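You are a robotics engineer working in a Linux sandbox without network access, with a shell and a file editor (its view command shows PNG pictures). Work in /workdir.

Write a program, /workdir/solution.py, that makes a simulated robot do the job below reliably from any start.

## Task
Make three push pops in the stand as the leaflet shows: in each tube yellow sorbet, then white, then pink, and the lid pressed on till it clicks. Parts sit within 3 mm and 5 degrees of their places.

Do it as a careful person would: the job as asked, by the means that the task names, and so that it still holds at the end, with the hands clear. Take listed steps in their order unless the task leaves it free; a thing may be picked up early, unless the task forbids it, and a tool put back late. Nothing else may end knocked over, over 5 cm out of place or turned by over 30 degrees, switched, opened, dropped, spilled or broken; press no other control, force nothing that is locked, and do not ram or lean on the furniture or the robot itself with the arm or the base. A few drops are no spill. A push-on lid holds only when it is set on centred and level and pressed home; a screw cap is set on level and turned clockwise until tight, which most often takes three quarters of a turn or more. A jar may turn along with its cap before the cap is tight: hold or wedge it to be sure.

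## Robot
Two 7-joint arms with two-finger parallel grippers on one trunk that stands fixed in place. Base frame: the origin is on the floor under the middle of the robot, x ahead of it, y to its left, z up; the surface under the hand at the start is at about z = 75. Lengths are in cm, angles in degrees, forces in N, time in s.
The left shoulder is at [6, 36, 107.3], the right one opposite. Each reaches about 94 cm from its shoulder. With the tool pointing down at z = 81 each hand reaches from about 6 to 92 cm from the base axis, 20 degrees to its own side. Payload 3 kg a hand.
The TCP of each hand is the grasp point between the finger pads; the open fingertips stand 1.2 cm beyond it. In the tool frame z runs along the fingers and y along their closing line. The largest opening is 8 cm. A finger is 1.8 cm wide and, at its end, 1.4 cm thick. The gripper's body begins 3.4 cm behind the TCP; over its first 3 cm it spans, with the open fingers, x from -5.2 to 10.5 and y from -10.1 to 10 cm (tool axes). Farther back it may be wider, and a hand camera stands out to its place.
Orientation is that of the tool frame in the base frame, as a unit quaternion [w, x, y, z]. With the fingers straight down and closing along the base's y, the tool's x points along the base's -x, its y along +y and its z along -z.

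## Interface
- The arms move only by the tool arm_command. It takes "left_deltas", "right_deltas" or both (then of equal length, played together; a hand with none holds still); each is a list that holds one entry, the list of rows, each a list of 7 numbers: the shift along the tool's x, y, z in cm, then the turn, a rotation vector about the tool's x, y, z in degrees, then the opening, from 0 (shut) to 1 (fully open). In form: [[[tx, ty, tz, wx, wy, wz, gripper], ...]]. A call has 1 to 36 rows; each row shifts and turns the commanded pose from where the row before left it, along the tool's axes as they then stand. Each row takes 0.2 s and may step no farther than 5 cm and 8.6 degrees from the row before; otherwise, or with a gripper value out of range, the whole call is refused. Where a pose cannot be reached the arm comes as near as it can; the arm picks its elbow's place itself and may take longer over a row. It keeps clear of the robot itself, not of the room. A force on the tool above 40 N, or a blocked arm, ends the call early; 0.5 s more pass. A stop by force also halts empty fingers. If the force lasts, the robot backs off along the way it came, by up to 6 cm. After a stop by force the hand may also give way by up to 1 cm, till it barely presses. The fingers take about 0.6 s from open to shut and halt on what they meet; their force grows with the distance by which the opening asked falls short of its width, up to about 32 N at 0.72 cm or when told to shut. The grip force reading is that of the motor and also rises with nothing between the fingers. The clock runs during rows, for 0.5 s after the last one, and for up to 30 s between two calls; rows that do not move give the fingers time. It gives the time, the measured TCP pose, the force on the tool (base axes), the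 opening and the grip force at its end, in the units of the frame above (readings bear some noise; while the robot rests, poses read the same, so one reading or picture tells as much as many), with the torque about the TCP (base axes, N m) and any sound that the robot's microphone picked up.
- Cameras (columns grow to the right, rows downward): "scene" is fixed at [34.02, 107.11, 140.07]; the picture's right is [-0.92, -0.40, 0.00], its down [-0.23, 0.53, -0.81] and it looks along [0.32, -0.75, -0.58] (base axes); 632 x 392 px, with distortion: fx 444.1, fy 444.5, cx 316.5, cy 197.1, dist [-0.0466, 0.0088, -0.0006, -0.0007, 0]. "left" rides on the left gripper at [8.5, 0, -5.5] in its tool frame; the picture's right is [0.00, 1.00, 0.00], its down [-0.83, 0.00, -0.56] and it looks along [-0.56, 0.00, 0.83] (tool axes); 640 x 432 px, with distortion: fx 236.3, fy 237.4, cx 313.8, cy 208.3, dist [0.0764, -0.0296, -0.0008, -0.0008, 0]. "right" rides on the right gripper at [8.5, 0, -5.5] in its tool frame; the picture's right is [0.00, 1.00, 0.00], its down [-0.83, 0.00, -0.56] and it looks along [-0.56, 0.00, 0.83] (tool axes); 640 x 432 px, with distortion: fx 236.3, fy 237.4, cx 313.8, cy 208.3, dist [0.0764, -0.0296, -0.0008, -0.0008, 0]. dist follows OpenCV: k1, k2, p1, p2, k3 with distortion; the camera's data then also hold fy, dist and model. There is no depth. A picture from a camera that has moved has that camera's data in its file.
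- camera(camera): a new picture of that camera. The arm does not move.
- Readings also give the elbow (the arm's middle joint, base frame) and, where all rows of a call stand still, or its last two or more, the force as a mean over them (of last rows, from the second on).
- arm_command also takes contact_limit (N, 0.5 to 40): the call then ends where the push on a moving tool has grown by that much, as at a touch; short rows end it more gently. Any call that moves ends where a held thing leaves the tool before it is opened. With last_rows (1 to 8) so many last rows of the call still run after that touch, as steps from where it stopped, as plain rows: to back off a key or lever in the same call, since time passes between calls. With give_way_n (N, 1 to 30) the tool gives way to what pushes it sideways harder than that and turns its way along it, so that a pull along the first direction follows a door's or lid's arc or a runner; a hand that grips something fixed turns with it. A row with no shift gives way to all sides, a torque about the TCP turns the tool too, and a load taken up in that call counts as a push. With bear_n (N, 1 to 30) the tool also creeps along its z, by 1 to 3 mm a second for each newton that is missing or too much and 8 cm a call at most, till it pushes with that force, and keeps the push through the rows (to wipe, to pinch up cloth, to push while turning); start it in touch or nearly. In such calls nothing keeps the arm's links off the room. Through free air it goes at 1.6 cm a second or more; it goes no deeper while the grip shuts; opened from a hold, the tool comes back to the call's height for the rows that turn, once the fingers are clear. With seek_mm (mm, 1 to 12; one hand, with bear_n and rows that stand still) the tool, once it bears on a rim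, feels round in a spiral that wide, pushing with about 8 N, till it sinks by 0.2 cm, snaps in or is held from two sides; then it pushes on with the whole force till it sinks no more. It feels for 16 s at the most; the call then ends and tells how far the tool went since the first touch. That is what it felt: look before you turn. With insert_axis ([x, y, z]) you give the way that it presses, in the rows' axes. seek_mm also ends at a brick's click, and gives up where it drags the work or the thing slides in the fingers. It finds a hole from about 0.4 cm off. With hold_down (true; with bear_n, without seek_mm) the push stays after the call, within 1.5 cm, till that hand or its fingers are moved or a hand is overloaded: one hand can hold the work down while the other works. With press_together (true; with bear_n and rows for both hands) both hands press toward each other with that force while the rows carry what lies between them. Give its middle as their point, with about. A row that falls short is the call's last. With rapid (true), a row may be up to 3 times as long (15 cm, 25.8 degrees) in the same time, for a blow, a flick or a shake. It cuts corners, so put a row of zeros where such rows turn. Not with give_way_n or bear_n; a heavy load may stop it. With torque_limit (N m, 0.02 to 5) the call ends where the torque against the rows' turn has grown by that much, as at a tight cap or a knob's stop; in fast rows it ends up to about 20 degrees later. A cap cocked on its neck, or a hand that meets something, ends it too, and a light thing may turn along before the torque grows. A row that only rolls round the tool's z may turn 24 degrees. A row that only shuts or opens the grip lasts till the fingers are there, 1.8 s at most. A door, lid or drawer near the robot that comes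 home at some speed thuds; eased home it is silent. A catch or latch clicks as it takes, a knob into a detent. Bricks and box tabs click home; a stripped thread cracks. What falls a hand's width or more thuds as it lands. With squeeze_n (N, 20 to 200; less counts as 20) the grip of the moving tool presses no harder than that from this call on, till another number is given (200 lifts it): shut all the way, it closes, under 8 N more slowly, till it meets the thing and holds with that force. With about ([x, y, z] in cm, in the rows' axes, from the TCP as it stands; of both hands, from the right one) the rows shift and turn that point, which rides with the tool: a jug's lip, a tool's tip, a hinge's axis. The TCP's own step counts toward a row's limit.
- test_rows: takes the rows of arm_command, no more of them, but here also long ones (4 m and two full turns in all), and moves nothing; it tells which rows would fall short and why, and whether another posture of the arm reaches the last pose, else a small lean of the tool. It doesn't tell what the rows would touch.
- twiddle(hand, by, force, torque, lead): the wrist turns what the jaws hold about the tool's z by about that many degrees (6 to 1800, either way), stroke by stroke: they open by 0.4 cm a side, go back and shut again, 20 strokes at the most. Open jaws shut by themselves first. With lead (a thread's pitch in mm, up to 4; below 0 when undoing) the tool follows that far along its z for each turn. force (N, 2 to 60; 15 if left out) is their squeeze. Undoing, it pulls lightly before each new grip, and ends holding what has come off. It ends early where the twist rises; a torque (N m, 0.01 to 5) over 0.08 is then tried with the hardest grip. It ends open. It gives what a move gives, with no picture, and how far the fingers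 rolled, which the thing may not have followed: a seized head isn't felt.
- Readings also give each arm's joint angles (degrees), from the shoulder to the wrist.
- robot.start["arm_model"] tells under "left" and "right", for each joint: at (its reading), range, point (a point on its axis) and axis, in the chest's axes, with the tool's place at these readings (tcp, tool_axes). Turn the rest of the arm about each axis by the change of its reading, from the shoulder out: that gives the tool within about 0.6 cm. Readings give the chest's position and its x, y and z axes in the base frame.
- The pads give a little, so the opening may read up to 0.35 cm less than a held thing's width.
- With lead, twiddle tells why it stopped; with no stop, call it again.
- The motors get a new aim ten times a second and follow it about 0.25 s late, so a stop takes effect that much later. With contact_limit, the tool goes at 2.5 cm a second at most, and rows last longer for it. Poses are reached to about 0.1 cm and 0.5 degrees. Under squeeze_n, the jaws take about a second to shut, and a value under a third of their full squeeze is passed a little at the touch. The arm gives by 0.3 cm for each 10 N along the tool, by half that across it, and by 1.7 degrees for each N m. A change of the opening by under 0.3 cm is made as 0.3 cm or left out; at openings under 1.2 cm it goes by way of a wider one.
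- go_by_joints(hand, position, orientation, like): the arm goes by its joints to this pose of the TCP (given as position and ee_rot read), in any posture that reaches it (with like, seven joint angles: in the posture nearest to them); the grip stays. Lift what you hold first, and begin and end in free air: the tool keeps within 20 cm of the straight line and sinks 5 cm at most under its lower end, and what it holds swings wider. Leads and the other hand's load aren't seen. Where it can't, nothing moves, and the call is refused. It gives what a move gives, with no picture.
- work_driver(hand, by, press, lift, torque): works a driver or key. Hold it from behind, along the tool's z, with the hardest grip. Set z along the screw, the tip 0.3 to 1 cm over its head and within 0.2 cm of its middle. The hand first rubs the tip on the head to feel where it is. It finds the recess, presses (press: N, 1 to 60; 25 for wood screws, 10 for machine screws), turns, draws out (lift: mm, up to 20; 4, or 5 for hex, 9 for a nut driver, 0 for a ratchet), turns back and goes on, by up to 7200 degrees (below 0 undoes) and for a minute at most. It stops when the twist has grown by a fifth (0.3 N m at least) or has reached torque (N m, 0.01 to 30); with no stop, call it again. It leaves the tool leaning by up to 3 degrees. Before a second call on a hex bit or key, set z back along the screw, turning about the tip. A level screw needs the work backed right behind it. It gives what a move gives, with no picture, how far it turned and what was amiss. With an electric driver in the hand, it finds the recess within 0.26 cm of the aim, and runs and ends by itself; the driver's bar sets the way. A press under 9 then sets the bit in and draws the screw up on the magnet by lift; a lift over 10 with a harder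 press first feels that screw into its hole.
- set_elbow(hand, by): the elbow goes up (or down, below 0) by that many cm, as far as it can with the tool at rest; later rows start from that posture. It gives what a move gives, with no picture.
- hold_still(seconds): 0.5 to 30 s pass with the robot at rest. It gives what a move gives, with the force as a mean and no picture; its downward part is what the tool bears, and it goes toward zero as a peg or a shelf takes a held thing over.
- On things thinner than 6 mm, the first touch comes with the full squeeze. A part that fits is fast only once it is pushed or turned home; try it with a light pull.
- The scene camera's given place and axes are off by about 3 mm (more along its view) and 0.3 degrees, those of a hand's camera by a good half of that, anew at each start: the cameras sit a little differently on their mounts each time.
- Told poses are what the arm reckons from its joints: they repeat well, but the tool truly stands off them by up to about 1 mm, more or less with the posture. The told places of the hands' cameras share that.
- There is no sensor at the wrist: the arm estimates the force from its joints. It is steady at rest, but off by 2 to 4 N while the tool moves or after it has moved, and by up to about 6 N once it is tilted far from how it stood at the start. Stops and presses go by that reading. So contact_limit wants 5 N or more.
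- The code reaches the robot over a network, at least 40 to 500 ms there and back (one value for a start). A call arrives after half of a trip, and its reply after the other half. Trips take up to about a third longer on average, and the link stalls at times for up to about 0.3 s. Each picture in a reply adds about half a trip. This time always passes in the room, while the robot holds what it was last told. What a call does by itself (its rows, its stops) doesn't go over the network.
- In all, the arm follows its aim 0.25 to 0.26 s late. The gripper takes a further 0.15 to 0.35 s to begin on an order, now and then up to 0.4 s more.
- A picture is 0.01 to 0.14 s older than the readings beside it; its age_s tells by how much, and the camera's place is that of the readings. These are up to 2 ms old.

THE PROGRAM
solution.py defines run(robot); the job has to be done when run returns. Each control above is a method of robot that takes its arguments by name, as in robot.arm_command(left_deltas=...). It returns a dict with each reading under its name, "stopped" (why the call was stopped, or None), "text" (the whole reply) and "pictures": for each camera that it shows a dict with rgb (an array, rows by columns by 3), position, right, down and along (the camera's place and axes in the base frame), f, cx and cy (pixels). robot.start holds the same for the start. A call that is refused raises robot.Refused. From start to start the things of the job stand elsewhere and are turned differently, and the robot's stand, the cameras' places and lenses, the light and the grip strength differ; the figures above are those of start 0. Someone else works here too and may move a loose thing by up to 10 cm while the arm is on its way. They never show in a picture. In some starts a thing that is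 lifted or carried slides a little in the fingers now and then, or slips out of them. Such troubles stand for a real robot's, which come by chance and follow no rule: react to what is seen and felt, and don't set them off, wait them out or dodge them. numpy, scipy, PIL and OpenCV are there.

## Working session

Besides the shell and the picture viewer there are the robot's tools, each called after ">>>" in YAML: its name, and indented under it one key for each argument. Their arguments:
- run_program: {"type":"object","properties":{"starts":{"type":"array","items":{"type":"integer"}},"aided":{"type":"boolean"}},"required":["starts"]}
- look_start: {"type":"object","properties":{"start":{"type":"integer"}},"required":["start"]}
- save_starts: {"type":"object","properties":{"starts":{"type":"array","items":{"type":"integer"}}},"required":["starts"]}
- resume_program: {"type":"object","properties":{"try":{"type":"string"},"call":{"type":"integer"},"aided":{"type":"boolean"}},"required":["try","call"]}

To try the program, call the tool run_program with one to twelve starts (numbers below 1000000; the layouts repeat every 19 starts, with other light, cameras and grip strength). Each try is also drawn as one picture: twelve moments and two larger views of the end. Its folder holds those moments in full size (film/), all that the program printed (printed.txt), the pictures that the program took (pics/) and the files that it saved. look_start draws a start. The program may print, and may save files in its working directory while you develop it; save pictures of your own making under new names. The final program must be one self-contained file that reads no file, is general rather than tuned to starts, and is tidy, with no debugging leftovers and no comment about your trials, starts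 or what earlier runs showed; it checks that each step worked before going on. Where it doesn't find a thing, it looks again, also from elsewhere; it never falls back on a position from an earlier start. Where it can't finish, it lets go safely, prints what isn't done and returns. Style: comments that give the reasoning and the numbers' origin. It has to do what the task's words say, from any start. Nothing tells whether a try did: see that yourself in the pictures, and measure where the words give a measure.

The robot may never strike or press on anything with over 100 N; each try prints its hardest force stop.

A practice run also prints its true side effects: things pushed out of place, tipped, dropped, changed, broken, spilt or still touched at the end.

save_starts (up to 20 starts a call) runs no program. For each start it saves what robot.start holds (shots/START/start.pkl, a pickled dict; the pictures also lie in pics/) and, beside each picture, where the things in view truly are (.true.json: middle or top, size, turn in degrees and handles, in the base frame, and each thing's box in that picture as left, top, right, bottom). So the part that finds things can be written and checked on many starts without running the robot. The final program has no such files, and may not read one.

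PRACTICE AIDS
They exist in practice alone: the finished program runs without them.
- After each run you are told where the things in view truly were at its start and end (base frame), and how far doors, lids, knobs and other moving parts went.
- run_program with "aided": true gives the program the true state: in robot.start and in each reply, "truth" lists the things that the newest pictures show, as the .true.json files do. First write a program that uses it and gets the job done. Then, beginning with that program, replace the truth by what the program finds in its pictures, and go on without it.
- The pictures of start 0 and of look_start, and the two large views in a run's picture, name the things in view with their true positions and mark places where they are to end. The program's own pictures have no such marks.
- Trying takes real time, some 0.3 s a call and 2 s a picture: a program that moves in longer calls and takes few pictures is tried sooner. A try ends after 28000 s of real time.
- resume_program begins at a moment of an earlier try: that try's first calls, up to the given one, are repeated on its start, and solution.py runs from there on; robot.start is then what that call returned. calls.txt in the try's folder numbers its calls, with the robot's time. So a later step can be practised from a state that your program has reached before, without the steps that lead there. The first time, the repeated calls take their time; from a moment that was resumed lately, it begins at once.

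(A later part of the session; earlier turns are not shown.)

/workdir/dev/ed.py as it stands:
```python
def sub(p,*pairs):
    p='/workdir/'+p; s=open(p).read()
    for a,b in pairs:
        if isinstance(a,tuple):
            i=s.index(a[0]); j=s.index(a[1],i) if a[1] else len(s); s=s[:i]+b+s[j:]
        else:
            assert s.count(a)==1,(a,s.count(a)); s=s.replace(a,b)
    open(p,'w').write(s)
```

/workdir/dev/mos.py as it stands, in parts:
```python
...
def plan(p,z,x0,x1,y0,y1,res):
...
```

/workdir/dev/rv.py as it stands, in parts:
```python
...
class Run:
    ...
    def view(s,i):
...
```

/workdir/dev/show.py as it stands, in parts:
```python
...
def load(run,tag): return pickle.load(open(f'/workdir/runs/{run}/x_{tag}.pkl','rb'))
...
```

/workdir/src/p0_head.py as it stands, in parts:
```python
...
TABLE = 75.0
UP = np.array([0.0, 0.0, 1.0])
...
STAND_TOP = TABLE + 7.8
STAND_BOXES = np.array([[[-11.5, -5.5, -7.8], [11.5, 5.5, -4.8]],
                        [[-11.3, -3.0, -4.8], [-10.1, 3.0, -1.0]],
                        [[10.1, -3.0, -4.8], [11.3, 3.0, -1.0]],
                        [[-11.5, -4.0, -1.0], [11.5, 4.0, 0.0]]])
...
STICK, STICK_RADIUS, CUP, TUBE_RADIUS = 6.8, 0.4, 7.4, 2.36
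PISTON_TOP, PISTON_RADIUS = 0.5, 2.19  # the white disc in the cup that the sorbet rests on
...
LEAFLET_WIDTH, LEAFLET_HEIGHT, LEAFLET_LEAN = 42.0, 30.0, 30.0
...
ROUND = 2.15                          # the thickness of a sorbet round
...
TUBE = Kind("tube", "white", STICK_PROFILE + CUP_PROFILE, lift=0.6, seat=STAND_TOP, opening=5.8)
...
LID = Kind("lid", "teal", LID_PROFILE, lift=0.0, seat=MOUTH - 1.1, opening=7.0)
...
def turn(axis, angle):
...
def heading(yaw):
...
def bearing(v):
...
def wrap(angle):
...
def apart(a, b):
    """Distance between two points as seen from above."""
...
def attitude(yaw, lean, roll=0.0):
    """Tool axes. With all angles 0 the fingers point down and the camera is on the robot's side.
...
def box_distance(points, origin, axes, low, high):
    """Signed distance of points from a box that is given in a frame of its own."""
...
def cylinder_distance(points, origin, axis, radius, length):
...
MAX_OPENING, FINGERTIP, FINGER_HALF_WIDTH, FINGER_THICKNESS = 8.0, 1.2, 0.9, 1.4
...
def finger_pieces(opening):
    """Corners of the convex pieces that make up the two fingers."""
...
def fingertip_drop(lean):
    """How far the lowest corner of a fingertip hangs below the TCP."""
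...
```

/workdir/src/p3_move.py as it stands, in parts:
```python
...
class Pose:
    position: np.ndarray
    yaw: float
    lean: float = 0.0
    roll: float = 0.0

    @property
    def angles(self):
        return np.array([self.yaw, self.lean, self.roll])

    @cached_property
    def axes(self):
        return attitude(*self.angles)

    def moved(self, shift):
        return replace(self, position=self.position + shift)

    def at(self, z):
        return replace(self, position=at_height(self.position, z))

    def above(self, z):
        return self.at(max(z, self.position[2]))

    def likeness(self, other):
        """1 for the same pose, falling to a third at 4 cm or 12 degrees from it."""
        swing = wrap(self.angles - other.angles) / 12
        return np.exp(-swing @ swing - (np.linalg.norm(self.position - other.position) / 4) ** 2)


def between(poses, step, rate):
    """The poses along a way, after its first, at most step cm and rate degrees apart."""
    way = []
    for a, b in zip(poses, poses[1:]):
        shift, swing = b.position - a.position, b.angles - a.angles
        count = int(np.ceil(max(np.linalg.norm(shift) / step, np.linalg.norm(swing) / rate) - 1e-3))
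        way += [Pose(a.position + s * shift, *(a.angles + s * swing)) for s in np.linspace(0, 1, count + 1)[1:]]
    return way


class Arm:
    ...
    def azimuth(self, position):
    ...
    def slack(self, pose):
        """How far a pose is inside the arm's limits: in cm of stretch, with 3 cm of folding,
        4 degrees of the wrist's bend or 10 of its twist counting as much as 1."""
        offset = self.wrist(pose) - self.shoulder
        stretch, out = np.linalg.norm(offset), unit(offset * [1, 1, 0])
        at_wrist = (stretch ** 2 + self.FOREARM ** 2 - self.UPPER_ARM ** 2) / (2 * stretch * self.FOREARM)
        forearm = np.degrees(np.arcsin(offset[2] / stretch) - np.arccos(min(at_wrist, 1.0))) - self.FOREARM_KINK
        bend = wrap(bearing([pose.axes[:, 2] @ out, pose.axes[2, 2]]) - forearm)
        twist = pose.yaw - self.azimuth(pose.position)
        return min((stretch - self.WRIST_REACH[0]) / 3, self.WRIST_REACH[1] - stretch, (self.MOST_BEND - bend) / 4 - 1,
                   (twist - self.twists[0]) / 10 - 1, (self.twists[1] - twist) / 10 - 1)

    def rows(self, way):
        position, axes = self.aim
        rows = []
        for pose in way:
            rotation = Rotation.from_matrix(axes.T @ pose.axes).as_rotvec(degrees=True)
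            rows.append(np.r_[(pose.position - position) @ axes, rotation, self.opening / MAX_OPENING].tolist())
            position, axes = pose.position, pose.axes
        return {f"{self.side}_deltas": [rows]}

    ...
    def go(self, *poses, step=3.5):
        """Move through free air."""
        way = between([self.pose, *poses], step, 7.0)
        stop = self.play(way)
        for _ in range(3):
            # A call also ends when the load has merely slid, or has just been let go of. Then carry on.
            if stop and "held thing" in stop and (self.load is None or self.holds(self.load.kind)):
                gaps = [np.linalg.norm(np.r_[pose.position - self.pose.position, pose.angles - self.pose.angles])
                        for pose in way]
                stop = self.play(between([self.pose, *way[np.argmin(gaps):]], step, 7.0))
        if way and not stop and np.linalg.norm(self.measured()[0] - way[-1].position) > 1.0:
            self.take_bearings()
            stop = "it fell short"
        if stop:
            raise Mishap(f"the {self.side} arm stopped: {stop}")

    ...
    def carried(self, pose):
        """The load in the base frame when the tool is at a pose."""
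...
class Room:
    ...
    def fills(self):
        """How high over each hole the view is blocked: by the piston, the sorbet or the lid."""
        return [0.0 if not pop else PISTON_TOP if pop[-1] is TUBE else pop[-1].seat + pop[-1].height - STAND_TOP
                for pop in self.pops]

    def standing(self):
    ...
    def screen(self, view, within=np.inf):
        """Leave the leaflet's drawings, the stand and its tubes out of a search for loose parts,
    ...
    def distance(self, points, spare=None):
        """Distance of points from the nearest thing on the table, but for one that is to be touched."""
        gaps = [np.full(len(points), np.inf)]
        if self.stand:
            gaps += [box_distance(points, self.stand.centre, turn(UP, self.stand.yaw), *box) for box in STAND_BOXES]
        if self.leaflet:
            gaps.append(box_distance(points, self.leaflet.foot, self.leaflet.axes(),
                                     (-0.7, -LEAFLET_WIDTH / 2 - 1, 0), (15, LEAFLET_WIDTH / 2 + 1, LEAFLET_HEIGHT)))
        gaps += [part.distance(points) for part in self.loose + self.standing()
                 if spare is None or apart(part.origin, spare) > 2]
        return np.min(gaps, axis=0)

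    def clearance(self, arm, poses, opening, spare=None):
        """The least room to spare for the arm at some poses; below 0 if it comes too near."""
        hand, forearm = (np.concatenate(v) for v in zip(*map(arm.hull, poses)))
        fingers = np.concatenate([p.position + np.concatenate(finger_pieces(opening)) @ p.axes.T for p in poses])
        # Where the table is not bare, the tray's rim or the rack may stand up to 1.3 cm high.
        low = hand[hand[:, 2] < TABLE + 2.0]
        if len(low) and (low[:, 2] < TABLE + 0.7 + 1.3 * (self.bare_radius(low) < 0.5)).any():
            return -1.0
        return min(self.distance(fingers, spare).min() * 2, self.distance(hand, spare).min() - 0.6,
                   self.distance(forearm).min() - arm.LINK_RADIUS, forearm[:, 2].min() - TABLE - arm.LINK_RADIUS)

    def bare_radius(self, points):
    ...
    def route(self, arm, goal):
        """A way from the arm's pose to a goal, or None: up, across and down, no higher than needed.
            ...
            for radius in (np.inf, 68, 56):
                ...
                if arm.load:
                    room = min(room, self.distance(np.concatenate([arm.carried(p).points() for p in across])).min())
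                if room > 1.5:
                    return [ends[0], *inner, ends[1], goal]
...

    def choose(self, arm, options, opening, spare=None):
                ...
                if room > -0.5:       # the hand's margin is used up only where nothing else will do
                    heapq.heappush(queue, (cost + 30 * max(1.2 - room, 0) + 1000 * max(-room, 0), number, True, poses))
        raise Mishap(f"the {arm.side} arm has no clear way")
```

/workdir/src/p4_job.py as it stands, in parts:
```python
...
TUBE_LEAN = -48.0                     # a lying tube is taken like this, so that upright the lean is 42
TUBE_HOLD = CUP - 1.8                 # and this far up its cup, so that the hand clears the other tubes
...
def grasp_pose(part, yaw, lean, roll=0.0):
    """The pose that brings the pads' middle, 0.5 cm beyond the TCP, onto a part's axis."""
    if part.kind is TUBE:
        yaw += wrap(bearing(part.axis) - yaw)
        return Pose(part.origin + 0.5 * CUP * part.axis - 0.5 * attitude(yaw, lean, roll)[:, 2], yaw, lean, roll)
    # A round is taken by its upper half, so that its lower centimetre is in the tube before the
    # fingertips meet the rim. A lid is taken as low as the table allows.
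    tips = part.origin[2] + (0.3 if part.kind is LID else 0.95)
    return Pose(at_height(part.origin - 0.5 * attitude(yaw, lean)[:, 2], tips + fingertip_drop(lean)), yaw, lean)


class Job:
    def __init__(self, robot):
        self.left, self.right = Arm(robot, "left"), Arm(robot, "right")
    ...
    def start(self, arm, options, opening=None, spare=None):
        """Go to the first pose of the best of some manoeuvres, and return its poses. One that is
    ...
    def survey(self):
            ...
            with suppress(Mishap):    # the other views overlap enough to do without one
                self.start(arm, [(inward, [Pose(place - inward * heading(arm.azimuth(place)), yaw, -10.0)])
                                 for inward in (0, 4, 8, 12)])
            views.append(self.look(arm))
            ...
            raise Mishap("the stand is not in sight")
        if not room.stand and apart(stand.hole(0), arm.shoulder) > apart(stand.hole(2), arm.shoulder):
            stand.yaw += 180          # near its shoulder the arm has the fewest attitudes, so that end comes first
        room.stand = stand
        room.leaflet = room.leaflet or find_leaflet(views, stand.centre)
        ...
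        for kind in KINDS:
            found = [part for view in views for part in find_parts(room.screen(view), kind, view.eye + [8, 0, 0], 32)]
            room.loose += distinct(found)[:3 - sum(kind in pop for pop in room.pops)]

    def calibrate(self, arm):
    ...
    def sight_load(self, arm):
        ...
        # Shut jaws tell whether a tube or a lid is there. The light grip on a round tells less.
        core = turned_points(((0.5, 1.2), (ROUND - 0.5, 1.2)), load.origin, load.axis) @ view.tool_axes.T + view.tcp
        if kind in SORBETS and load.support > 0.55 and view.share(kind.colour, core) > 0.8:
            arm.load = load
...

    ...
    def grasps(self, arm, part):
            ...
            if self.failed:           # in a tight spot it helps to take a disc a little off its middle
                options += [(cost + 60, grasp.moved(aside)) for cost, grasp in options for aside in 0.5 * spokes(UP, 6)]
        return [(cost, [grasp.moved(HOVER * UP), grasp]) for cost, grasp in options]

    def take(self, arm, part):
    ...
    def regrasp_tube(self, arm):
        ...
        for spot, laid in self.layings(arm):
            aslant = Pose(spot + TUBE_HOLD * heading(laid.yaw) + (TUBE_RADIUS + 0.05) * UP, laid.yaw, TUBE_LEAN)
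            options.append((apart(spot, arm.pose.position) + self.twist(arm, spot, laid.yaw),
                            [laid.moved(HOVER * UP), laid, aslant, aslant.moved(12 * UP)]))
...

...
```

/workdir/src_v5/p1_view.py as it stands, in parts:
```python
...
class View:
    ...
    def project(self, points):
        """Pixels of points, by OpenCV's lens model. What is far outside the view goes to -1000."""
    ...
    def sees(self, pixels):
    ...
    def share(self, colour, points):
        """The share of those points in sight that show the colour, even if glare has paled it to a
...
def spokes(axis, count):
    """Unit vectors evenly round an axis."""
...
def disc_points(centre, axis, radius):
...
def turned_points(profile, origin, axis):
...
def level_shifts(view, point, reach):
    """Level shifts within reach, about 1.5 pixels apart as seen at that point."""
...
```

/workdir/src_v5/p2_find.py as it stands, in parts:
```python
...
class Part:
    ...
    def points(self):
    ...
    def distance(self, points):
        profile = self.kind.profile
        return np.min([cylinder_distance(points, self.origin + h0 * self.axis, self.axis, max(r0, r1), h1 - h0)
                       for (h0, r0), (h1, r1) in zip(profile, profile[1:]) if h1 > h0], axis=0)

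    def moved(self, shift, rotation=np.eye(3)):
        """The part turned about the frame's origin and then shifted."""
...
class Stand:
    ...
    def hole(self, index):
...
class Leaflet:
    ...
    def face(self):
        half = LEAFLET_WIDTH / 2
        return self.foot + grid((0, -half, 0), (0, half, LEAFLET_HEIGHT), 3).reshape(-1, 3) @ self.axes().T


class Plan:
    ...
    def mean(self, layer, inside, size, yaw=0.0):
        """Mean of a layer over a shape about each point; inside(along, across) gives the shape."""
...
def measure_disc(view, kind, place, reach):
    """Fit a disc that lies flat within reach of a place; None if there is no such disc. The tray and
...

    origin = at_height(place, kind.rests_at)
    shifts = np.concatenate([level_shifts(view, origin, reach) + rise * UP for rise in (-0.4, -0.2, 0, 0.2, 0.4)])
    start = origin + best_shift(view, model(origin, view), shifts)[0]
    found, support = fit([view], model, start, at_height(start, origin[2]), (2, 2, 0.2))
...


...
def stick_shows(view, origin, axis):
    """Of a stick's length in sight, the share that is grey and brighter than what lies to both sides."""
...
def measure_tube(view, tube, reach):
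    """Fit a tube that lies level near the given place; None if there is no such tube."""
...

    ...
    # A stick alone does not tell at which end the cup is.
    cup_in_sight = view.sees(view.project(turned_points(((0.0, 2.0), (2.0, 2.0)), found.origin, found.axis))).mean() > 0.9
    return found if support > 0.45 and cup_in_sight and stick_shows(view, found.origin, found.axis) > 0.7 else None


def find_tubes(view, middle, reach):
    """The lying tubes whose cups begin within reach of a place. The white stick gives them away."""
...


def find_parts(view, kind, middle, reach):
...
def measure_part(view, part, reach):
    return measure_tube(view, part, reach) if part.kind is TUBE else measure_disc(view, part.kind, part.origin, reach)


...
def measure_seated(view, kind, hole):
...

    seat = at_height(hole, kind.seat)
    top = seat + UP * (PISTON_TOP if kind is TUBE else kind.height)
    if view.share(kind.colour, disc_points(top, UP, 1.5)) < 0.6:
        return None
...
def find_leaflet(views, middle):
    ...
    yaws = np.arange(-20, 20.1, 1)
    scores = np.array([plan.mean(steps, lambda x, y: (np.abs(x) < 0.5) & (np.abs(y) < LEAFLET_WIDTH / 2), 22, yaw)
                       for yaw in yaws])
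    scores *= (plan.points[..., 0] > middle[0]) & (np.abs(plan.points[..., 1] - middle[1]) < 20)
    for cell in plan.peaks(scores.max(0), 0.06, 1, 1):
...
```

```bash
cd /workdir/dev; python3 - <<'P'
from ed import sub
sub('src/p2_find.py',
('''        profile = self.kind.profile
        return np.min([cylinder_distance(points, self.origin + h0 * self.axis, self.axis, max(r0, r1), h1 - h0)
                       for (h0, r0), (h1, r1) in zip(profile, profile[1:]) if h1 > h0], axis=0)
''','''        profile = self.kind.profile
        gaps = [cylinder_distance(points, self.origin + h0 * self.axis, self.axis, max(r0, r1), h1 - h0)
                for (h0, r0), (h1, r1) in zip(profile, profile[1:]) if h1 > h0]
        return np.min(gaps, axis=0)
'''),
('''    shifts = np.concatenate([level_shifts(view, origin, reach) + rise * UP for rise in (-0.4, -0.2, 0, 0.2, 0.4)])
''','''    level = level_shifts(view, origin, reach)
    shifts = np.concatenate([level + rise * UP for rise in (-0.4, -0.2, 0, 0.2, 0.4)])
'''),
(('''    cup_in_sight = view''','''def find_tubes'''),
'''    cup = view.project(turned_points(((0.0, 2.0), (2.0, 2.0)), found.origin, found.axis))
    if support > 0.45 and view.sees(cup).mean() > 0.9 and stick_shows(view, found.origin, found.axis) > 0.7:
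        return found
    return None


'''),
('''    return measure_tube(view, part, reach) if part.kind is TUBE else measure_disc(view, part.kind, part.origin, reach)
''','''    if part.kind is TUBE:
        return measure_tube(view, part, reach)
    return measure_disc(view, part.kind, part.origin, reach)
'''),
('''    scores = np.array([plan.mean(steps, lambda x, y: (np.abs(x) < 0.5) & (np.abs(y) < LEAFLET_WIDTH / 2), 22, yaw)
                       for yaw in yaws])
''','''    half = LEAFLET_WIDTH / 2
    scores = np.array([plan.mean(steps, lambda x, y: (np.abs(x) < 0.5) & (np.abs(y) < half), half + 1, yaw)
                       for yaw in yaws])
'''))
sub('src/p3_move.py',
('''        way += [Pose(a.position + s * shift, *(a.angles + s * swing)) for s in np.linspace(0, 1, count + 1)[1:]]
''','''        shares = np.linspace(0, 1, count + 1)[1:]
        way += [Pose(a.position + share * shift, *(a.angles + share * swing)) for share in shares]
'''),
(('''        forearm = np.degrees(np.arcsin''','''    def rows(self'''),
'''        to_wrist = np.degrees(np.arcsin(offset[2] / stretch) - np.arccos(min(at_wrist, 1.0)))
        bend = wrap(bearing([pose.axes[:, 2] @ out, pose.axes[2, 2]]) - to_wrist + self.FOREARM_KINK)
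        twist = pose.yaw - self.azimuth(pose.position)
        return min((stretch - self.WRIST_REACH[0]) / 3, self.WRIST_REACH[1] - stretch,
                   (self.MOST_BEND - bend) / 4 - 1,
                   (twist - self.twists[0]) / 10 - 1, (self.twists[1] - twist) / 10 - 1)

'''),
('''            rows.append(np.r_[(pose.position - position) @ axes, rotation, self.opening / MAX_OPENING].tolist())
''','''            shift = (pose.position - position) @ axes
            rows.append(np.r_[shift, rotation, self.opening / MAX_OPENING].tolist())
'''),
('''                gaps = [np.linalg.norm(np.r_[pose.position - self.pose.position, pose.angles - self.pose.angles])
                        for pose in way]
''','''                here = self.pose
                gaps = [np.linalg.norm(np.r_[p.position - here.position, p.angles - here.angles]) for p in way]
'''),
('''        return [0.0 if not pop else PISTON_TOP if pop[-1] is TUBE else pop[-1].seat + pop[-1].height - STAND_TOP
                for pop in self.pops]
''','''        return [pop[-1].seat + pop[-1].cover - STAND_TOP if pop else 0.0 for pop in self.pops]
'''),
('''            gaps += [box_distance(points, self.stand.centre, turn(UP, self.stand.yaw), *box) for box in STAND_BOXES]
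        if self.leaflet:
            gaps.append(box_distance(points, self.leaflet.foot, self.leaflet.axes(),
                                     (-0.7, -LEAFLET_WIDTH / 2 - 1, 0), (15, LEAFLET_WIDTH / 2 + 1, LEAFLET_HEIGHT)))
''','''            axes = turn(UP, self.stand.yaw)
            gaps += [box_distance(points, self.stand.centre, axes, *box) for box in STAND_BOXES]
        if self.leaflet:              # with 1 cm for the error of its place, and 15 cm for what props it up
            half = LEAFLET_WIDTH / 2 + 1
            gaps.append(box_distance(points, self.leaflet.foot, self.leaflet.axes(),
                                     (-0.7, -half, 0), (15, half, LEAFLET_HEIGHT)))
'''),
('''        fingers = np.concatenate([p.position + np.concatenate(finger_pieces(opening)) @ p.axes.T for p in poses])
''','''        finger = np.concatenate(finger_pieces(opening))
        fingers = np.concatenate([pose.position + finger @ pose.axes.T for pose in poses])
'''),
('''                   self.distance(forearm).min() - arm.LINK_RADIUS, forearm[:, 2].min() - TABLE - arm.LINK_RADIUS)
''','''                   min(self.distance(forearm).min(), forearm[:, 2].min() - TABLE) - arm.LINK_RADIUS)
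'''),
('''                    room = min(room, self.distance(np.concatenate([arm.carried(p).points() for p in across])).min())
''','''                    load = np.concatenate([arm.carried(pose).points() for pose in across])
                    room = min(room, self.distance(load).min())
'''),
('''                    heapq.heappush(queue, (cost + 30 * max(1.2 - room, 0) + 1000 * max(-room, 0), number, True, poses))
''','''                    cost += 30 * max(1.2 - room, 0) + 1000 * max(-room, 0)
                    heapq.heappush(queue, (cost, number, True, poses))
'''))
sub('src/p0_head.py',
('''    @property
    def rests_at(self):''','''    @property
    def cover(self):
        """The height of the face that is seen from above. In an upright tube that is the piston."""
        return PISTON_TOP if self is TUBE else self.height

    @property
    def rests_at(self):'''))
sub('src/p2_find.py',
('''    top = seat + UP * (PISTON_TOP if kind is TUBE else kind.height)
    if view.share(kind.colour, disc_points(top, UP, 1.5)) < 0.6:''','''    if view.share(kind.colour, disc_points(seat + kind.cover * UP, UP, 1.5)) < 0.6:'''))
sub('src/p4_job.py',
(('''    if part.kind is TUBE:
        yaw += wrap(bearing(part.axis) - yaw)''','''class Job:'''),
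'''    if part.kind is TUBE:
        yaw += wrap(bearing(part.axis) - yaw)
        middle = part.origin + CUP / 2 * part.axis
        return Pose(middle - 0.5 * attitude(yaw, lean, roll)[:, 2], yaw, lean, roll)
    # A round is taken by its upper half, so that its lower centimetre is in the tube before the
    # fingertips meet the rim. A lid is taken as low as the table allows.
    tips = part.origin[2] + (0.3 if part.kind is LID else 0.95)
    return Pose(part.origin - 0.5 * attitude(yaw, lean)[:, 2], yaw, lean).at(tips + fingertip_drop(lean))


'''),
('''                self.start(arm, [(inward, [Pose(place - inward * heading(arm.azimuth(place)), yaw, -10.0)])
''','''                self.start(arm, [(inward, [Pose(place - inward * heading(arm.azimuth(place)), yaw, -10.0)])
'''),
('''        if not room.stand and apart(stand.hole(0), arm.shoulder) > apart(stand.hole(2), arm.shoulder):
            stand.yaw += 180          # near its shoulder the arm has the fewest attitudes, so that end comes first
''','''        # Near its shoulder the arm has the fewest attitudes, so that end is filled first.
        if not room.stand and apart(stand.hole(0), arm.shoulder) > apart(stand.hole(2), arm.shoulder):
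            stand.yaw += 180
'''),
('''            found = [part for view in views for part in find_parts(room.screen(view), kind, view.eye + [8, 0, 0], 32)]
''','''            found = [part for view in views
                     for part in find_parts(room.screen(view), kind, view.eye + [8, 0, 0], 32)]
'''),
('''        core = turned_points(((0.5, 1.2), (ROUND - 0.5, 1.2)), load.origin, load.axis) @ view.tool_axes.T + view.tcp
''','''        seen = load.moved(view.tcp, view.tool_axes)
        core = turned_points(((0.5, 1.2), (ROUND - 0.5, 1.2)), seen.origin, seen.axis)
'''),
('''                options += [(cost + 60, grasp.moved(aside)) for cost, grasp in options for aside in 0.5 * spokes(UP, 6)]
''','''                options += [(cost + 60, grasp.moved(aside))
                            for cost, grasp in options for aside in 0.5 * spokes(UP, 6)]
'''),
('''            aslant = Pose(spot + TUBE_HOLD * heading(laid.yaw) + (TUBE_RADIUS + 0.05) * UP, laid.yaw, TUBE_LEAN)
''','''            hold = spot + TUBE_HOLD * heading(laid.yaw) + (TUBE_RADIUS + 0.05) * UP
            aslant = Pose(hold, laid.yaw, TUBE_LEAN)
'''))
P
cd ..; ./build.sh; awk 'length>110 {print FILENAME":"FNR": "$0}' src/*.py; cd dev; time python3 dry.py 0 3 7 2>&1 | tail -12 | cut -c1-200
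```

```text
1614 lines
src/p3_move.py:151:                 gaps = [np.linalg.norm(np.r_[p.position - here.position, p.angles - here.angles]) for p in way]
0 t 404 calls 227 cpu 11 R(50,73)0/-48 >-46/42 R(50,73)0/-48 >-53/42 R(50,73)0/-48 >-59/42 >-31/-0 >-44/-0 >-31/-0 >-38/-0 >-44/-0 >-31/-0 >-38/-0 T-6/10 >-44/10 T25/-10 >-8/-10 T-3/20 >-14/20
3 t 405 calls 227 cpu 12 R(50,73)0/-48 >-48/42 R(54,69)-0/-48 >37/42 R(54,69)-0/-48 >46/42 >7/-0 >16/-0 >7/-0 >7/-0 >-14/-0
7 t 400 calls 227 cpu 13 R(51,63)0/-48 >34/42 R(55,68)27/-48 >42/42 R(54,66)0/-48 >35/42 >12/-0 >20/-0 >4/-0 >20/-0 T-1/10 >12/10 T3/20 >20/20 >-26/-0 T-12/-10 >42/-10 >-10/-0
real	0m37.336s
user	0m32.803s
sys	0m0.317s
```

```bash
cd /workdir/dev; python3 - <<'P'
from ed import sub
sub('src/p3_move.py',
('''                here = self.pose
                gaps = [np.linalg.norm(np.r_[p.position - here.position, p.angles - here.angles]) for p in way]
''','''                now = self.pose
                gaps = [np.linalg.norm([*p.position - now.position, *p.angles - now.angles]) for p in way]
'''))
P
cd ..; ./build.sh debug
```

```text
1707 lines
```

>>> run_program:
  starts: [100,101,102,103,104,105,106,107,108,109]
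  aided: false

```text
start 100: the program ran to its end; ended at 788 s after 570 calls; force stops 0; side effects: none; picture: runs/036_start100/film.png
truly, at the start (base frame, cm): push pop stand middle [59.0, 29.9, 78.9], turned 29.0 degrees; push pop tube middle [72.1, 65.2, 78.0], turned -90.0 degrees; passion fruit sorbet round middle [65.3, 10.7, 76.5], turned -113.0 degrees; coconut sorbet round middle [71.8, 8.0, 76.5], turned -113.0 degrees; raspberry sorbet round middle [78.2, 5.3, 76.5], turned -113.0 degrees; push pop tube middle [72.1, 58.0, 78.0], turned -90.0 degrees; passion fruit sorbet round middle [62.6, 4.2, 76.5], turned -113.0 degrees; coconut sorbet round middle [69.1, 1.5, 76.5], turned -113.0 degrees; raspberry sorbet round middle [75.5, -1.2, 76.5], turned -113.0 degrees; push pop tube middle [72.1, 50.8, 78.0], turned -90.0 degrees; passion fruit sorbet round middle [59.9, -2.3, 76.5], turned -113.0 degrees; coconut sorbet round middle [66.4, -5.0, 76.5], turned -113.0 degrees; raspberry sorbet round middle [72.8, -7.7, 76.5], turned -113.0 degrees; push pop lid middle [55.7, 51.6, 75.7], turned -153.0 degrees; push pop lid middle [87.0, 60.1, 75.7], turned -49.0 degrees; push pop lid middle [77.8, 35.2, 75.7], turned 30.0 degrees
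truly, at the end (base frame, cm): push pop stand middle [59.0, 29.9, 78.9], turned 29.0 degrees; push pop tube middle [65.6, 33.5, 83.1], turned -170.0 degrees; passion fruit sorbet round middle [65.5, 33.3, 84.4], turned -147.0 degrees; coconut sorbet round middle [52.2, 26.3, 86.5], turned -130.0 degrees; raspberry sorbet round middle [52.2, 26.4, 88.7], turned -145.0 degrees; push pop tube middle [58.9, 29.9, 83.1], turned -171.0 degrees; passion fruit sorbet round middle [52.5, 26.3, 84.4], turned -174.0 degrees; coconut sorbet round middle [59.0, 29.8, 86.5], turned -146.0 degrees; raspberry sorbet round middle [58.8, 29.9, 88.7], turned -175.0 degrees; push pop tube middle [52.4, 26.3, 83.1], turned -140.0 degrees; passion fruit sorbet round middle [58.9, 29.8, 84.4], turned -145.0 degrees; coconut sorbet round middle [65.7, 33.5, 86.5], turned -145.0 degrees; raspberry sorbet round middle [65.7, 33.4, 88.7], turned -148.0 degrees; push pop lid middle [52.4, 26.3, 89.8], turned 160.0 degrees; push pop lid middle [65.6, 33.5, 89.8], turned -82.0 degrees; push pop lid middle [58.9, 29.9, 89.8], turned 41.0 degrees
yellow sorbet for place 1, attempt 1: the yellow sorbet is not where it was
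cpu 85 pics 122

start 101: the program ran to its end; ended at 844 s after 654 calls; force stops 0; side effects: none; picture: runs/036_start101/film.png
truly, at the start (base frame, cm): push pop stand middle [63.9, 24.9, 78.9], turned 103.0 degrees; push pop tube middle [75.9, 63.3, 78.0], turned -96.0 degrees; passion fruit sorbet round middle [70.0, 2.5, 76.5], turned -117.0 degrees; coconut sorbet round middle [76.2, -0.7, 76.5], turned -117.0 degrees; raspberry sorbet round middle [82.4, -4.0, 76.5], turned -117.0 degrees; push pop tube middle [75.2, 56.2, 78.0], turned -96.0 degrees; passion fruit sorbet round middle [66.8, -3.7, 76.5], turned -117.0 degrees; coconut sorbet round middle [73.0, -6.9, 76.5], turned -117.0 degrees; raspberry sorbet round middle [79.2, -10.2, 76.5], turned -117.0 degrees; push pop tube middle [74.4, 49.0, 78.0], turned -96.0 degrees; passion fruit sorbet round middle [63.6, -9.9, 76.5], turned -117.0 degrees; coconut sorbet round middle [69.8, -13.2, 76.5], turned -117.0 degrees; raspberry sorbet round middle [76.0, -16.4, 76.5], turned -117.0 degrees; push pop lid middle [83.3, 38.8, 75.7], turned -109.0 degrees; push pop lid middle [77.4, 18.8, 75.7], turned -114.0 degrees; push pop lid middle [80.5, 28.8, 75.7], turned -71.0 degrees
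truly, at the end (base frame, cm): push pop stand middle [63.9, 24.9, 78.9], turned 103.0 degrees; push pop tube middle [65.5, 17.6, 83.1], turned -50.0 degrees; passion fruit sorbet round middle [62.4, 32.3, 84.4], turned -73.0 degrees; coconut sorbet round middle [62.2, 32.2, 86.5], turned -73.0 degrees; raspberry sorbet round middle [62.4, 32.3, 88.7], turned -74.0 degrees; push pop tube middle [63.9, 24.9, 83.1], turned -48.0 degrees; passion fruit sorbet round middle [64.0, 24.8, 84.4], turned -75.0 degrees; coconut sorbet round middle [63.8, 24.8, 86.5], turned -69.0 degrees; raspberry sorbet round middle [63.8, 24.8, 88.7], turned -74.0 degrees; push pop tube middle [62.3, 32.2, 83.1], turned -50.0 degrees; passion fruit sorbet round middle [65.4, 17.6, 84.4], turned -61.0 degrees; coconut sorbet round middle [65.7, 17.6, 86.5], turned -58.0 degrees; raspberry sorbet round middle [65.6, 17.4, 88.7], turned -56.0 degrees; push pop lid middle [65.5, 17.6, 89.8], turned -126.0 degrees; push pop lid middle [62.3, 32.2, 89.8], turned 18.0 degrees; push pop lid middle [63.9, 24.9, 89.8], turned -89.0 degrees
white sorbet for place 1, attempt 1: the white sorbet is not where it was
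pink sorbet for place 3, attempt 1: the stand is not where it was
pink sorbet for place 3, attempt 2: the pink sorbet has slipped out of the fingers
cpu 100 pics 142

start 102: the program ran to its end; ended at 791 s after 536 calls; force stops 0; side effects: none; picture: runs/036_start102/film.png
truly, at the start (base frame, cm): push pop stand middle [57.9, 26.7, 78.9], turned -88.0 degrees; push pop tube middle [67.9, 62.9, 78.0], turned -83.0 degrees; passion fruit sorbet round middle [62.3, 4.6, 76.5], turned -90.0 degrees; coconut sorbet round middle [69.3, 4.6, 76.5], turned -90.0 degrees; raspberry sorbet round middle [76.3, 4.7, 76.5], turned -90.0 degrees; push pop tube middle [68.8, 55.8, 78.0], turned -83.0 degrees; passion fruit sorbet round middle [62.3, -2.4, 76.5], turned -90.0 degrees; coconut sorbet round middle [69.3, -2.4, 76.5], turned -90.0 degrees; raspberry sorbet round middle [76.3, -2.3, 76.5], turned -90.0 degrees; push pop tube middle [69.7, 48.7, 78.0], turned -83.0 degrees; passion fruit sorbet round middle [62.3, -9.4, 76.5], turned -90.0 degrees; coconut sorbet round middle [69.3, -9.4, 76.5], turned -90.0 degrees; raspberry sorbet round middle [76.3, -9.3, 76.5], turned -90.0 degrees; push pop lid middle [76.6, 27.5, 75.7], turned -79.0 degrees; push pop lid middle [43.7, 34.1, 75.7], turned 21.0 degrees; push pop lid middle [71.7, 14.4, 75.7], turned -74.0 degrees
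truly, at the end (base frame, cm): push pop stand middle [57.9, 26.7, 78.9], turned -88.0 degrees; push pop tube middle [58.1, 19.2, 83.1], turned -62.0 degrees; passion fruit sorbet round middle [57.7, 34.2, 84.4], turned -58.0 degrees; coconut sorbet round middle [57.7, 34.4, 86.5], turned -58.0 degrees; push pop tube middle [57.8, 26.8, 83.1], turned -49.0 degrees; passion fruit sorbet round middle [57.8, 26.7, 84.4], turned -53.0 degrees; coconut sorbet round middle [57.9, 26.9, 86.5], turned -59.0 degrees; push pop tube middle [57.6, 34.3, 83.1], turned -47.0 degrees; push pop lid middle [58.1, 19.2, 89.8], turned -107.0 degrees; push pop lid middle [57.6, 34.3, 89.8], turned -8.0 degrees; push pop lid middle [57.8, 26.8, 89.8], turned -13.0 degrees; basket hoop middle [61.0, -40.0, 75.8], turned -90.0 degrees; pulp bag middle [75.0, -39.5, 78.1], turned 0.0 degrees; pulp bag middle [75.0, -45.5, 78.1], turned 0.0 degrees; juice pan middle [62.8, -57.5, 76.3], turned -90.0 degrees; pulp dish middle [75.0, -42.5, 75.5], turned -90.0 degrees
cpu 68 pics 114

start 103: the program ran to its end; ended at 800 s after 597 calls; force stops 0; side effects: none; picture: runs/036_start103/film.png
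truly, at the start (base frame, cm): push pop stand middle [55.4, 26.0, 78.9], turned -87.0 degrees; push pop tube middle [61.5, 63.4, 78.0], turned -82.0 degrees; passion fruit sorbet round middle [55.1, 5.6, 76.5], turned -115.0 degrees; coconut sorbet round middle [61.4, 2.6, 76.5], turned -115.0 degrees; raspberry sorbet round middle [67.7, -0.4, 76.5], turned -115.0 degrees; push pop tube middle [62.4, 56.2, 78.0], turned -82.0 degrees; passion fruit sorbet round middle [52.1, -0.7, 76.5], turned -115.0 degrees; coconut sorbet round middle [58.4, -3.7, 76.5], turned -115.0 degrees; raspberry sorbet round middle [64.7, -6.7, 76.5], turned -115.0 degrees; push pop tube middle [63.4, 49.1, 78.0], turned -82.0 degrees; passion fruit sorbet round middle [49.1, -7.0, 76.5], turned -115.0 degrees; coconut sorbet round middle [55.4, -10.0, 76.5], turned -115.0 degrees; raspberry sorbet round middle [61.8, -13.0, 76.5], turned -115.0 degrees; push pop lid middle [68.7, 28.1, 75.7], turned 99.0 degrees; push pop lid middle [73.0, 37.1, 75.7], turned -84.0 degrees; push pop lid middle [87.2, -4.4, 75.7], turned 118.0 degrees
truly, at the end (base frame, cm): push pop stand middle [55.4, 26.0, 78.9], turned -87.0 degrees; push pop tube middle [55.7, 18.5, 83.1], turned -61.0 degrees; passion fruit sorbet round middle [55.0, 33.6, 84.4], turned -52.0 degrees; coconut sorbet round middle [55.0, 33.5, 86.5], turned -82.0 degrees; push pop tube middle [55.3, 26.0, 83.1], turned -45.0 degrees; passion fruit sorbet round middle [55.4, 26.0, 84.4], turned -69.0 degrees; coconut sorbet round middle [55.2, 26.0, 86.5], turned -76.0 degrees; raspberry sorbet round middle [55.4, 26.1, 88.7], turned -82.0 degrees; push pop tube middle [55.0, 33.5, 83.1], turned -45.0 degrees; passion fruit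 sorbet round middle [55.8, 18.4, 84.4], turned -68.0 degrees; coconut sorbet round middle [55.9, 18.4, 86.5], turned -68.0 degrees; push pop lid middle [55.0, 33.5, 89.8], turned 87.0 degrees; push pop lid middle [55.3, 26.0, 89.8], turned -109.0 degrees; push pop lid middle [55.7, 18.5, 89.8], turned 122.0 degrees; basket hoop middle [61.0, -40.0, 75.8], turned -90.0 degrees; pulp bag middle [75.0, -39.5, 78.1], turned 0.0 degrees
lid for place 1, attempt 1: the lid is not where it was
cpu 81 pics 126

start 104: the program ran to its end; ended at 735 s after 537 calls; force stops 0; side effects: none; picture: runs/036_start104/film.png
truly, at the start (base frame, cm): push pop stand middle [51.9, 30.8, 78.9], turned 60.0 degrees; push pop tube middle [72.5, 68.3, 78.0], turned -115.0 degrees; passion fruit sorbet round middle [57.6, 8.5, 76.5], turned -87.0 degrees; coconut sorbet round middle [64.6, 8.8, 76.5], turned -87.0 degrees; raspberry sorbet round middle [71.6, 9.2, 76.5], turned -87.0 degrees; push pop tube middle [69.4, 61.7, 78.0], turned -115.0 degrees; passion fruit sorbet round middle [58.0, 1.5, 76.5], turned -87.0 degrees; coconut sorbet round middle [65.0, 1.8, 76.5], turned -87.0 degrees; raspberry sorbet round middle [72.0, 2.2, 76.5], turned -87.0 degrees; push pop tube middle [66.4, 55.2, 78.0], turned -115.0 degrees; passion fruit sorbet round middle [58.4, -5.5, 76.5], turned -87.0 degrees; coconut sorbet round middle [65.3, -5.2, 76.5], turned -87.0 degrees; raspberry sorbet round middle [72.3, -4.8, 76.5], turned -87.0 degrees; push pop lid middle [68.1, 42.6, 75.7], turned -79.0 degrees; push pop lid middle [72.5, 34.0, 75.7], turned -117.0 degrees; push pop lid middle [73.2, 23.1, 75.7], turned -57.0 degrees
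truly, at the end (base frame, cm): push pop stand middle [51.9, 30.8, 78.9], turned 60.0 degrees; push pop tube middle [55.6, 37.3, 83.1], turned -133.0 degrees; passion fruit sorbet round middle [48.3, 24.3, 84.4], turned -84.0 degrees; coconut sorbet round middle [48.2, 24.3, 86.5], turned -86.0 degrees; raspberry sorbet round middle [48.2, 24.1, 88.7], turned -99.0 degrees; push pop tube middle [51.8, 30.8, 83.1], turned -140.0 degrees; passion fruit sorbet round middle [51.7, 30.7, 84.4], turned -90.0 degrees; coconut sorbet round middle [51.9, 30.9, 86.5], turned -87.0 degrees; raspberry sorbet round middle [51.9, 30.7, 88.7], turned -87.0 degrees; push pop tube middle [48.2, 24.2, 83.1], turned -137.0 degrees; passion fruit sorbet round middle [55.7, 37.4, 84.4], turned -70.0 degrees; coconut sorbet round middle [55.5, 37.4, 86.5], turned -87.0 degrees; raspberry sorbet round middle [55.7, 37.3, 88.7], turned -86.0 degrees; push pop lid middle [48.2, 24.2, 89.8], turned -63.0 degrees; push pop lid middle [51.8, 30.8, 89.8], turned -118.0 degrees; push pop lid middle [55.6, 37.3, 89.8], turned -40.0 degrees
cpu 65 pics 114

start 105: the program ran to its end; ended at 700 s after 585 calls; force stops 0; side effects: none; picture: runs/036_start105/film.png
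truly, at the start (base frame, cm): push pop stand middle [60.1, 35.0, 78.9], turned 100.0 degrees; push pop tube middle [69.4, 73.8, 78.0], turned -93.0 degrees; passion fruit sorbet round middle [67.4, 14.0, 76.5], turned -115.0 degrees; coconut sorbet round middle [73.8, 11.1, 76.5], turned -115.0 degrees; raspberry sorbet round middle [80.1, 8.1, 76.5], turned -115.0 degrees; push pop tube middle [69.0, 66.6, 78.0], turned -93.0 degrees; passion fruit sorbet round middle [64.5, 7.6, 76.5], turned -115.0 degrees; coconut sorbet round middle [70.9, 4.7, 76.5], turned -115.0 degrees; raspberry sorbet round middle [77.2, 1.8, 76.5], turned -115.0 degrees; push pop tube middle [68.7, 59.4, 78.0], turned -93.0 degrees; passion fruit sorbet round middle [61.6, 1.3, 76.5], turned -115.0 degrees; coconut sorbet round middle [67.9, -1.6, 76.5], turned -115.0 degrees; raspberry sorbet round middle [74.3, -4.6, 76.5], turned -115.0 degrees; push pop lid middle [72.9, 50.0, 75.7], turned 25.0 degrees; push pop lid middle [73.2, 35.5, 75.7], turned 11.0 degrees; push pop lid middle [77.5, 25.7, 75.7], turned -124.0 degrees
truly, at the end (base frame, cm): push pop stand middle [60.0, 35.0, 78.9], turned 100.0 degrees; push pop tube middle [61.4, 27.7, 83.1], turned -53.0 degrees; passion fruit sorbet round middle [60.0, 35.0, 84.4], turned -76.0 degrees; coconut sorbet round middle [58.6, 42.4, 86.5], turned -119.0 degrees; push pop tube middle [60.0, 35.0, 83.1], turned -38.0 degrees; passion fruit sorbet round middle [58.7, 42.3, 84.4], turned -73.0 degrees; coconut sorbet round middle [61.3, 27.6, 86.5], turned -95.0 degrees; raspberry sorbet round middle [58.6, 42.3, 88.7], turned -73.0 degrees; push pop tube middle [58.6, 42.3, 83.1], turned -38.0 degrees; passion fruit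 sorbet round middle [61.4, 27.7, 84.4], turned -74.0 degrees; coconut sorbet round middle [60.0, 35.1, 86.5], turned -75.0 degrees; push pop lid middle [60.0, 35.0, 89.8], turned 6.0 degrees; push pop lid middle [58.6, 42.3, 89.8], turned -9.0 degrees; push pop lid middle [61.4, 27.7, 89.8], turned -69.0 degrees; basket hoop middle [66.0, -30.0, 75.8], turned -90.0 degrees; juice pan middle [67.8, -47.5, 76.3], turned -90.0 degrees
white sorbet for place 1, attempt 1: the left arm stopped: stopped in row 5 (left hand): the held thing left the tool; the commanded pose is now the measured one
cpu 81 pics 124

start 106: the program ran to its end; ended at 605 s after 533 calls; force stops 0; side effects: none; picture: runs/036_start106/film.png
truly, at the start (base frame, cm): push pop stand middle [56.2, 36.3, 78.9], turned 77.0 degrees; push pop tube middle [65.7, 74.5, 78.0], turned -105.0 degrees; passion fruit sorbet round middle [61.7, 14.0, 76.5], turned -82.0 degrees; coconut sorbet round middle [68.6, 14.9, 76.5], turned -82.0 degrees; raspberry sorbet round middle [75.5, 15.9, 76.5], turned -82.0 degrees; push pop tube middle [63.8, 67.5, 78.0], turned -105.0 degrees; passion fruit sorbet round middle [62.6, 7.0, 76.5], turned -82.0 degrees; coconut sorbet round middle [69.6, 8.0, 76.5], turned -82.0 degrees; raspberry sorbet round middle [76.5, 9.0, 76.5], turned -82.0 degrees; push pop tube middle [61.9, 60.6, 78.0], turned -105.0 degrees; passion fruit sorbet round middle [63.6, 0.1, 76.5], turned -82.0 degrees; coconut sorbet round middle [70.5, 1.1, 76.5], turned -82.0 degrees; raspberry sorbet round middle [77.5, 2.0, 76.5], turned -82.0 degrees; push pop lid middle [80.5, 63.1, 75.7], turned -83.0 degrees; push pop lid middle [72.0, 44.9, 75.7],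 turned 48.0 degrees; push pop lid middle [75.8, 33.2, 75.7], turned -86.0 degrees
truly, at the end (base frame, cm): push pop stand middle [56.3, 36.3, 78.9], turned 77.0 degrees; push pop tube middle [57.9, 43.5, 83.1], turned -122.0 degrees; passion fruit sorbet round middle [54.5, 28.8, 84.4], turned -65.0 degrees; coconut sorbet round middle [54.6, 28.9, 86.5], turned -80.0 degrees; raspberry sorbet round middle [54.5, 28.8, 88.7], turned -80.0 degrees; push pop tube middle [56.2, 36.2, 83.1], turned -120.0 degrees; passion fruit sorbet round middle [56.3, 36.3, 84.4], turned -64.0 degrees; coconut sorbet round middle [56.2, 36.2, 86.5], turned -64.0 degrees; push pop tube middle [54.6, 28.9, 83.1], turned -47.0 degrees; passion fruit sorbet round middle [58.0, 43.6, 84.4], turned -66.0 degrees; coconut sorbet round middle [58.0, 43.4, 86.5], turned -66.0 degrees; push pop lid middle [57.9, 43.5, 89.8], turned -81.0 degrees; push pop lid middle [54.6, 28.9, 89.8], turned 35.0 degrees; push pop lid middle [56.2, 36.2, 89.8], turned -68.0 degrees; basket hoop middle [66.0, -30.0, 75.8], turned -90.0 degrees; juice pan middle [67.8, -47.5, 76.3], turned -90.0 degrees
cpu 64 pics 114

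start 107: the program ran to its end; ended at 1006 s after 701 calls; force stops 0; side effects: none; picture: runs/036_start107/film.png
truly, at the start (base frame, cm): push pop stand middle [47.9, 31.5, 78.9], turned -75.0 degrees; push pop tube middle [68.6, 61.6, 78.0], turned -97.0 degrees; passion fruit sorbet round middle [52.7, 1.9, 76.5], turned -84.0 degrees; coconut sorbet round middle [59.6, 2.7, 76.5], turned -84.0 degrees; raspberry sorbet round middle [66.6, 3.5, 76.5], turned -84.0 degrees; push pop tube middle [67.8, 54.4, 78.0], turned -97.0 degrees; passion fruit sorbet round middle [53.5, -5.0, 76.5], turned -84.0 degrees; coconut sorbet round middle [60.4, -4.2, 76.5], turned -84.0 degrees; raspberry sorbet round middle [67.4, -3.5, 76.5], turned -84.0 degrees; push pop tube middle [67.0, 47.3, 78.0], turned -97.0 degrees; passion fruit sorbet round middle [54.2, -12.0, 76.5], turned -84.0 degrees; coconut sorbet round middle [61.2, -11.2, 76.5], turned -84.0 degrees; raspberry sorbet round middle [68.2, -10.4, 76.5], turned -84.0 degrees; push pop lid middle [63.1, 35.5, 75.7], turned -120.0 degrees; push pop lid middle [75.5, 29.2, 75.7], turned 112.0 degrees; push pop lid middle [70.3, 13.2, 75.7], turned 178.0 degrees
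truly, at the end (base frame, cm): push pop stand middle [47.9, 31.5, 78.9], turned -75.0 degrees; push pop tube middle [49.8, 24.3, 83.1], turned -38.0 degrees; passion fruit sorbet round middle [46.1, 38.6, 84.4], turned -42.0 degrees; coconut sorbet round middle [46.0, 38.9, 86.5], turned -42.0 degrees; raspberry sorbet round middle [49.8, 24.2, 88.7], turned -69.0 degrees; push pop tube middle [47.8, 31.5, 83.1], turned -19.0 degrees; passion fruit sorbet round middle [47.9, 31.6, 84.4], turned -21.0 degrees; coconut sorbet round middle [47.8, 31.6, 86.5], turned -44.0 degrees; raspberry sorbet round middle [46.1, 38.7, 88.7], turned -41.0 degrees; push pop tube middle [46.0, 38.7, 83.1], turned 115.0 degrees; coconut sorbet round middle [49.9, 24.3, 86.5], turned -19.0 degrees; raspberry sorbet round middle [47.9, 31.6, 88.7], turned -39.0 degrees; push pop lid middle [46.0, 38.7, 89.8], turned -119.0 degrees; push pop lid middle [47.8, 31.5, 89.8], turned 96.0 degrees; push pop lid middle [49.8, 24.3, 89.8], turned -163.0 degrees; basket hoop middle [61.0, -40.0, 75.8], turned -90.0 degrees
yellow sorbet for place 3, attempt 1: the left arm stopped: stopped in row 5 (left hand): the held thing left the tool; the commanded pose is now the measured one
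yellow sorbet for place 3, attempt 2: the left arm stopped: stopped in row 4 (left hand): the held thing left the tool; the commanded pose is now the measured one
pink sorbet for place 1, attempt 1: the left arm stopped: stopped in row 5 (left hand): the held thing left the tool; the commanded pose is now the measured one
lid for place 2, attempt 1: the fingers met something on the way to the lid
cpu 116 pics 153

start 108: the program ran to its end; ended at 778 s after 601 calls; force stops 0; side effects: none; picture: runs/036_start108/film.png
truly, at the start (base frame, cm): push pop stand middle [59.1, 26.0, 78.9], turned -4.0 degrees; push pop tube middle [69.3, 61.3, 78.0], turned -88.0 degrees; passion fruit sorbet round middle [48.9, 9.8, 76.5], turned -89.0 degrees; coconut sorbet round middle [55.9, 9.9, 76.5], turned -89.0 degrees; raspberry sorbet round middle [62.8, 10.0, 76.5], turned -89.0 degrees; push pop tube middle [69.6, 54.1, 78.0], turned -88.0 degrees; passion fruit sorbet round middle [49.0, 2.8, 76.5], turned -89.0 degrees; coconut sorbet round middle [56.0, 2.9, 76.5], turned -89.0 degrees; raspberry sorbet round middle [63.0, 3.0, 76.5], turned -89.0 degrees; push pop tube middle [69.9, 46.9, 78.0], turned -88.0 degrees; passion fruit sorbet round middle [49.1, -4.2, 76.5], turned -89.0 degrees; coconut sorbet round middle [56.1, -4.1, 76.5], turned -89.0 degrees; raspberry sorbet round middle [63.1, -4.0, 76.5], turned -89.0 degrees; push pop lid middle [62.4, 36.6, 75.7], turned 1.0 degrees; push pop lid middle [45.3, 37.9, 75.7], turned 146.0 degrees; push pop lid middle [74.6, 11.2, 75.7], turned -125.0 degrees
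truly, at the end (base frame, cm): push pop stand middle [59.1, 26.0, 78.9], turned -4.0 degrees; push pop tube middle [66.6, 25.5, 83.1], turned 171.0 degrees; passion fruit sorbet round middle [51.6, 26.5, 84.4], turned -154.0 degrees; coconut sorbet round middle [51.6, 26.4, 86.5], turned -153.0 degrees; raspberry sorbet round middle [51.5, 26.5, 88.7], turned -138.0 degrees; push pop tube middle [59.2, 25.9, 83.1], turned 162.0 degrees; passion fruit sorbet round middle [59.1, 26.0, 84.4], turned -138.0 degrees; coconut sorbet round middle [59.2, 25.9, 86.5], turned -161.0 degrees; raspberry sorbet round middle [59.3, 26.0, 88.7], turned -152.0 degrees; push pop tube middle [51.6, 26.5, 83.1], turned -176.0 degrees; passion fruit sorbet round middle [66.6, 25.3, 84.4], turned -141.0 degrees; coconut sorbet round middle [66.6, 25.3, 86.5], turned -141.0 degrees; raspberry sorbet round middle [66.6, 25.6, 88.7], turned -153.0 degrees; push pop lid middle [59.2, 25.9, 89.8], turned 27.0 degrees; push pop lid middle [51.6, 26.5, 89.8], turned -133.0 degrees; push pop lid middle [66.6, 25.5, 89.8], turned -174.0 degrees
white sorbet for place 2, attempt 1: the white sorbet is not where it was
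lid for place 1, attempt 1: the stand is not where it was
cpu 94 pics 132

start 109: the program ran to its end; ended at 686 s after 528 calls; force stops 0; side effects: none; picture: runs/036_start109/film.png
truly, at the start (base frame, cm): push pop stand middle [52.4, 32.3, 78.9], turned 25.0 degrees; push pop tube middle [55.5, 68.5, 78.0], turned -86.0 degrees; passion fruit sorbet round middle [47.6, 4.9, 76.5], turned -82.0 degrees; coconut sorbet round middle [54.6, 5.9, 76.5], turned -82.0 degrees; raspberry sorbet round middle [61.5, 6.9, 76.5], turned -82.0 degrees; push pop tube middle [56.0, 61.3, 78.0], turned -86.0 degrees; passion fruit sorbet round middle [48.6, -2.0, 76.5], turned -82.0 degrees; coconut sorbet round middle [55.5, -1.0, 76.5], turned -82.0 degrees; raspberry sorbet round middle [62.5, 0.0, 76.5], turned -82.0 degrees; push pop tube middle [56.4, 54.1, 78.0], turned -86.0 degrees; passion fruit sorbet round middle [49.6, -8.9, 76.5], turned -82.0 degrees; coconut sorbet round middle [56.5, -8.0, 76.5], turned -82.0 degrees; raspberry sorbet round middle [63.5, -7.0, 76.5], turned -82.0 degrees; push pop lid middle [70.2, 45.6, 75.7], turned -91.0 degrees; push pop lid middle [75.7, 34.9, 75.7], turned -132.0 degrees; push pop lid middle [75.2, 24.3, 75.7], turned 120.0 degrees
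truly, at the end (base frame, cm): push pop stand middle [52.4, 32.3, 78.9], turned 25.0 degrees; push pop tube middle [59.1, 35.4, 83.1], turned -160.0 degrees; push pop tube middle [52.3, 32.2, 83.1], turned -170.0 degrees; passion fruit sorbet round middle [52.3, 32.4, 84.4], turned -102.0 degrees; push pop tube middle [45.5, 29.1, 83.1], turned -161.0 degrees; passion fruit sorbet round middle [59.1, 35.4, 84.4], turned -97.0 degrees; push pop lid middle [45.5, 29.1, 89.8], turned -126.0 degrees; push pop lid middle [52.3, 32.2, 89.8], turned -151.0 degrees; push pop lid middle [59.1, 35.4, 89.8], turned 115.0 degrees; basket hoop middle [61.0, -35.0, 75.8], turned -90.0 degrees; juice pan middle [62.8, -52.5, 76.3], turned -90.0 degrees; pulp bag middle [75.0, -34.5, 78.1], turned 0.0 degrees; pulp bag middle [75.0, -40.5, 78.1], turned 0.0 degrees; pulp dish middle [75.0, -37.5, 75.5], turned -90.0 degrees; tube rest middle [58.4, 61.5, 75.6], turned -86.0 degrees
cpu 66 pics 114
```

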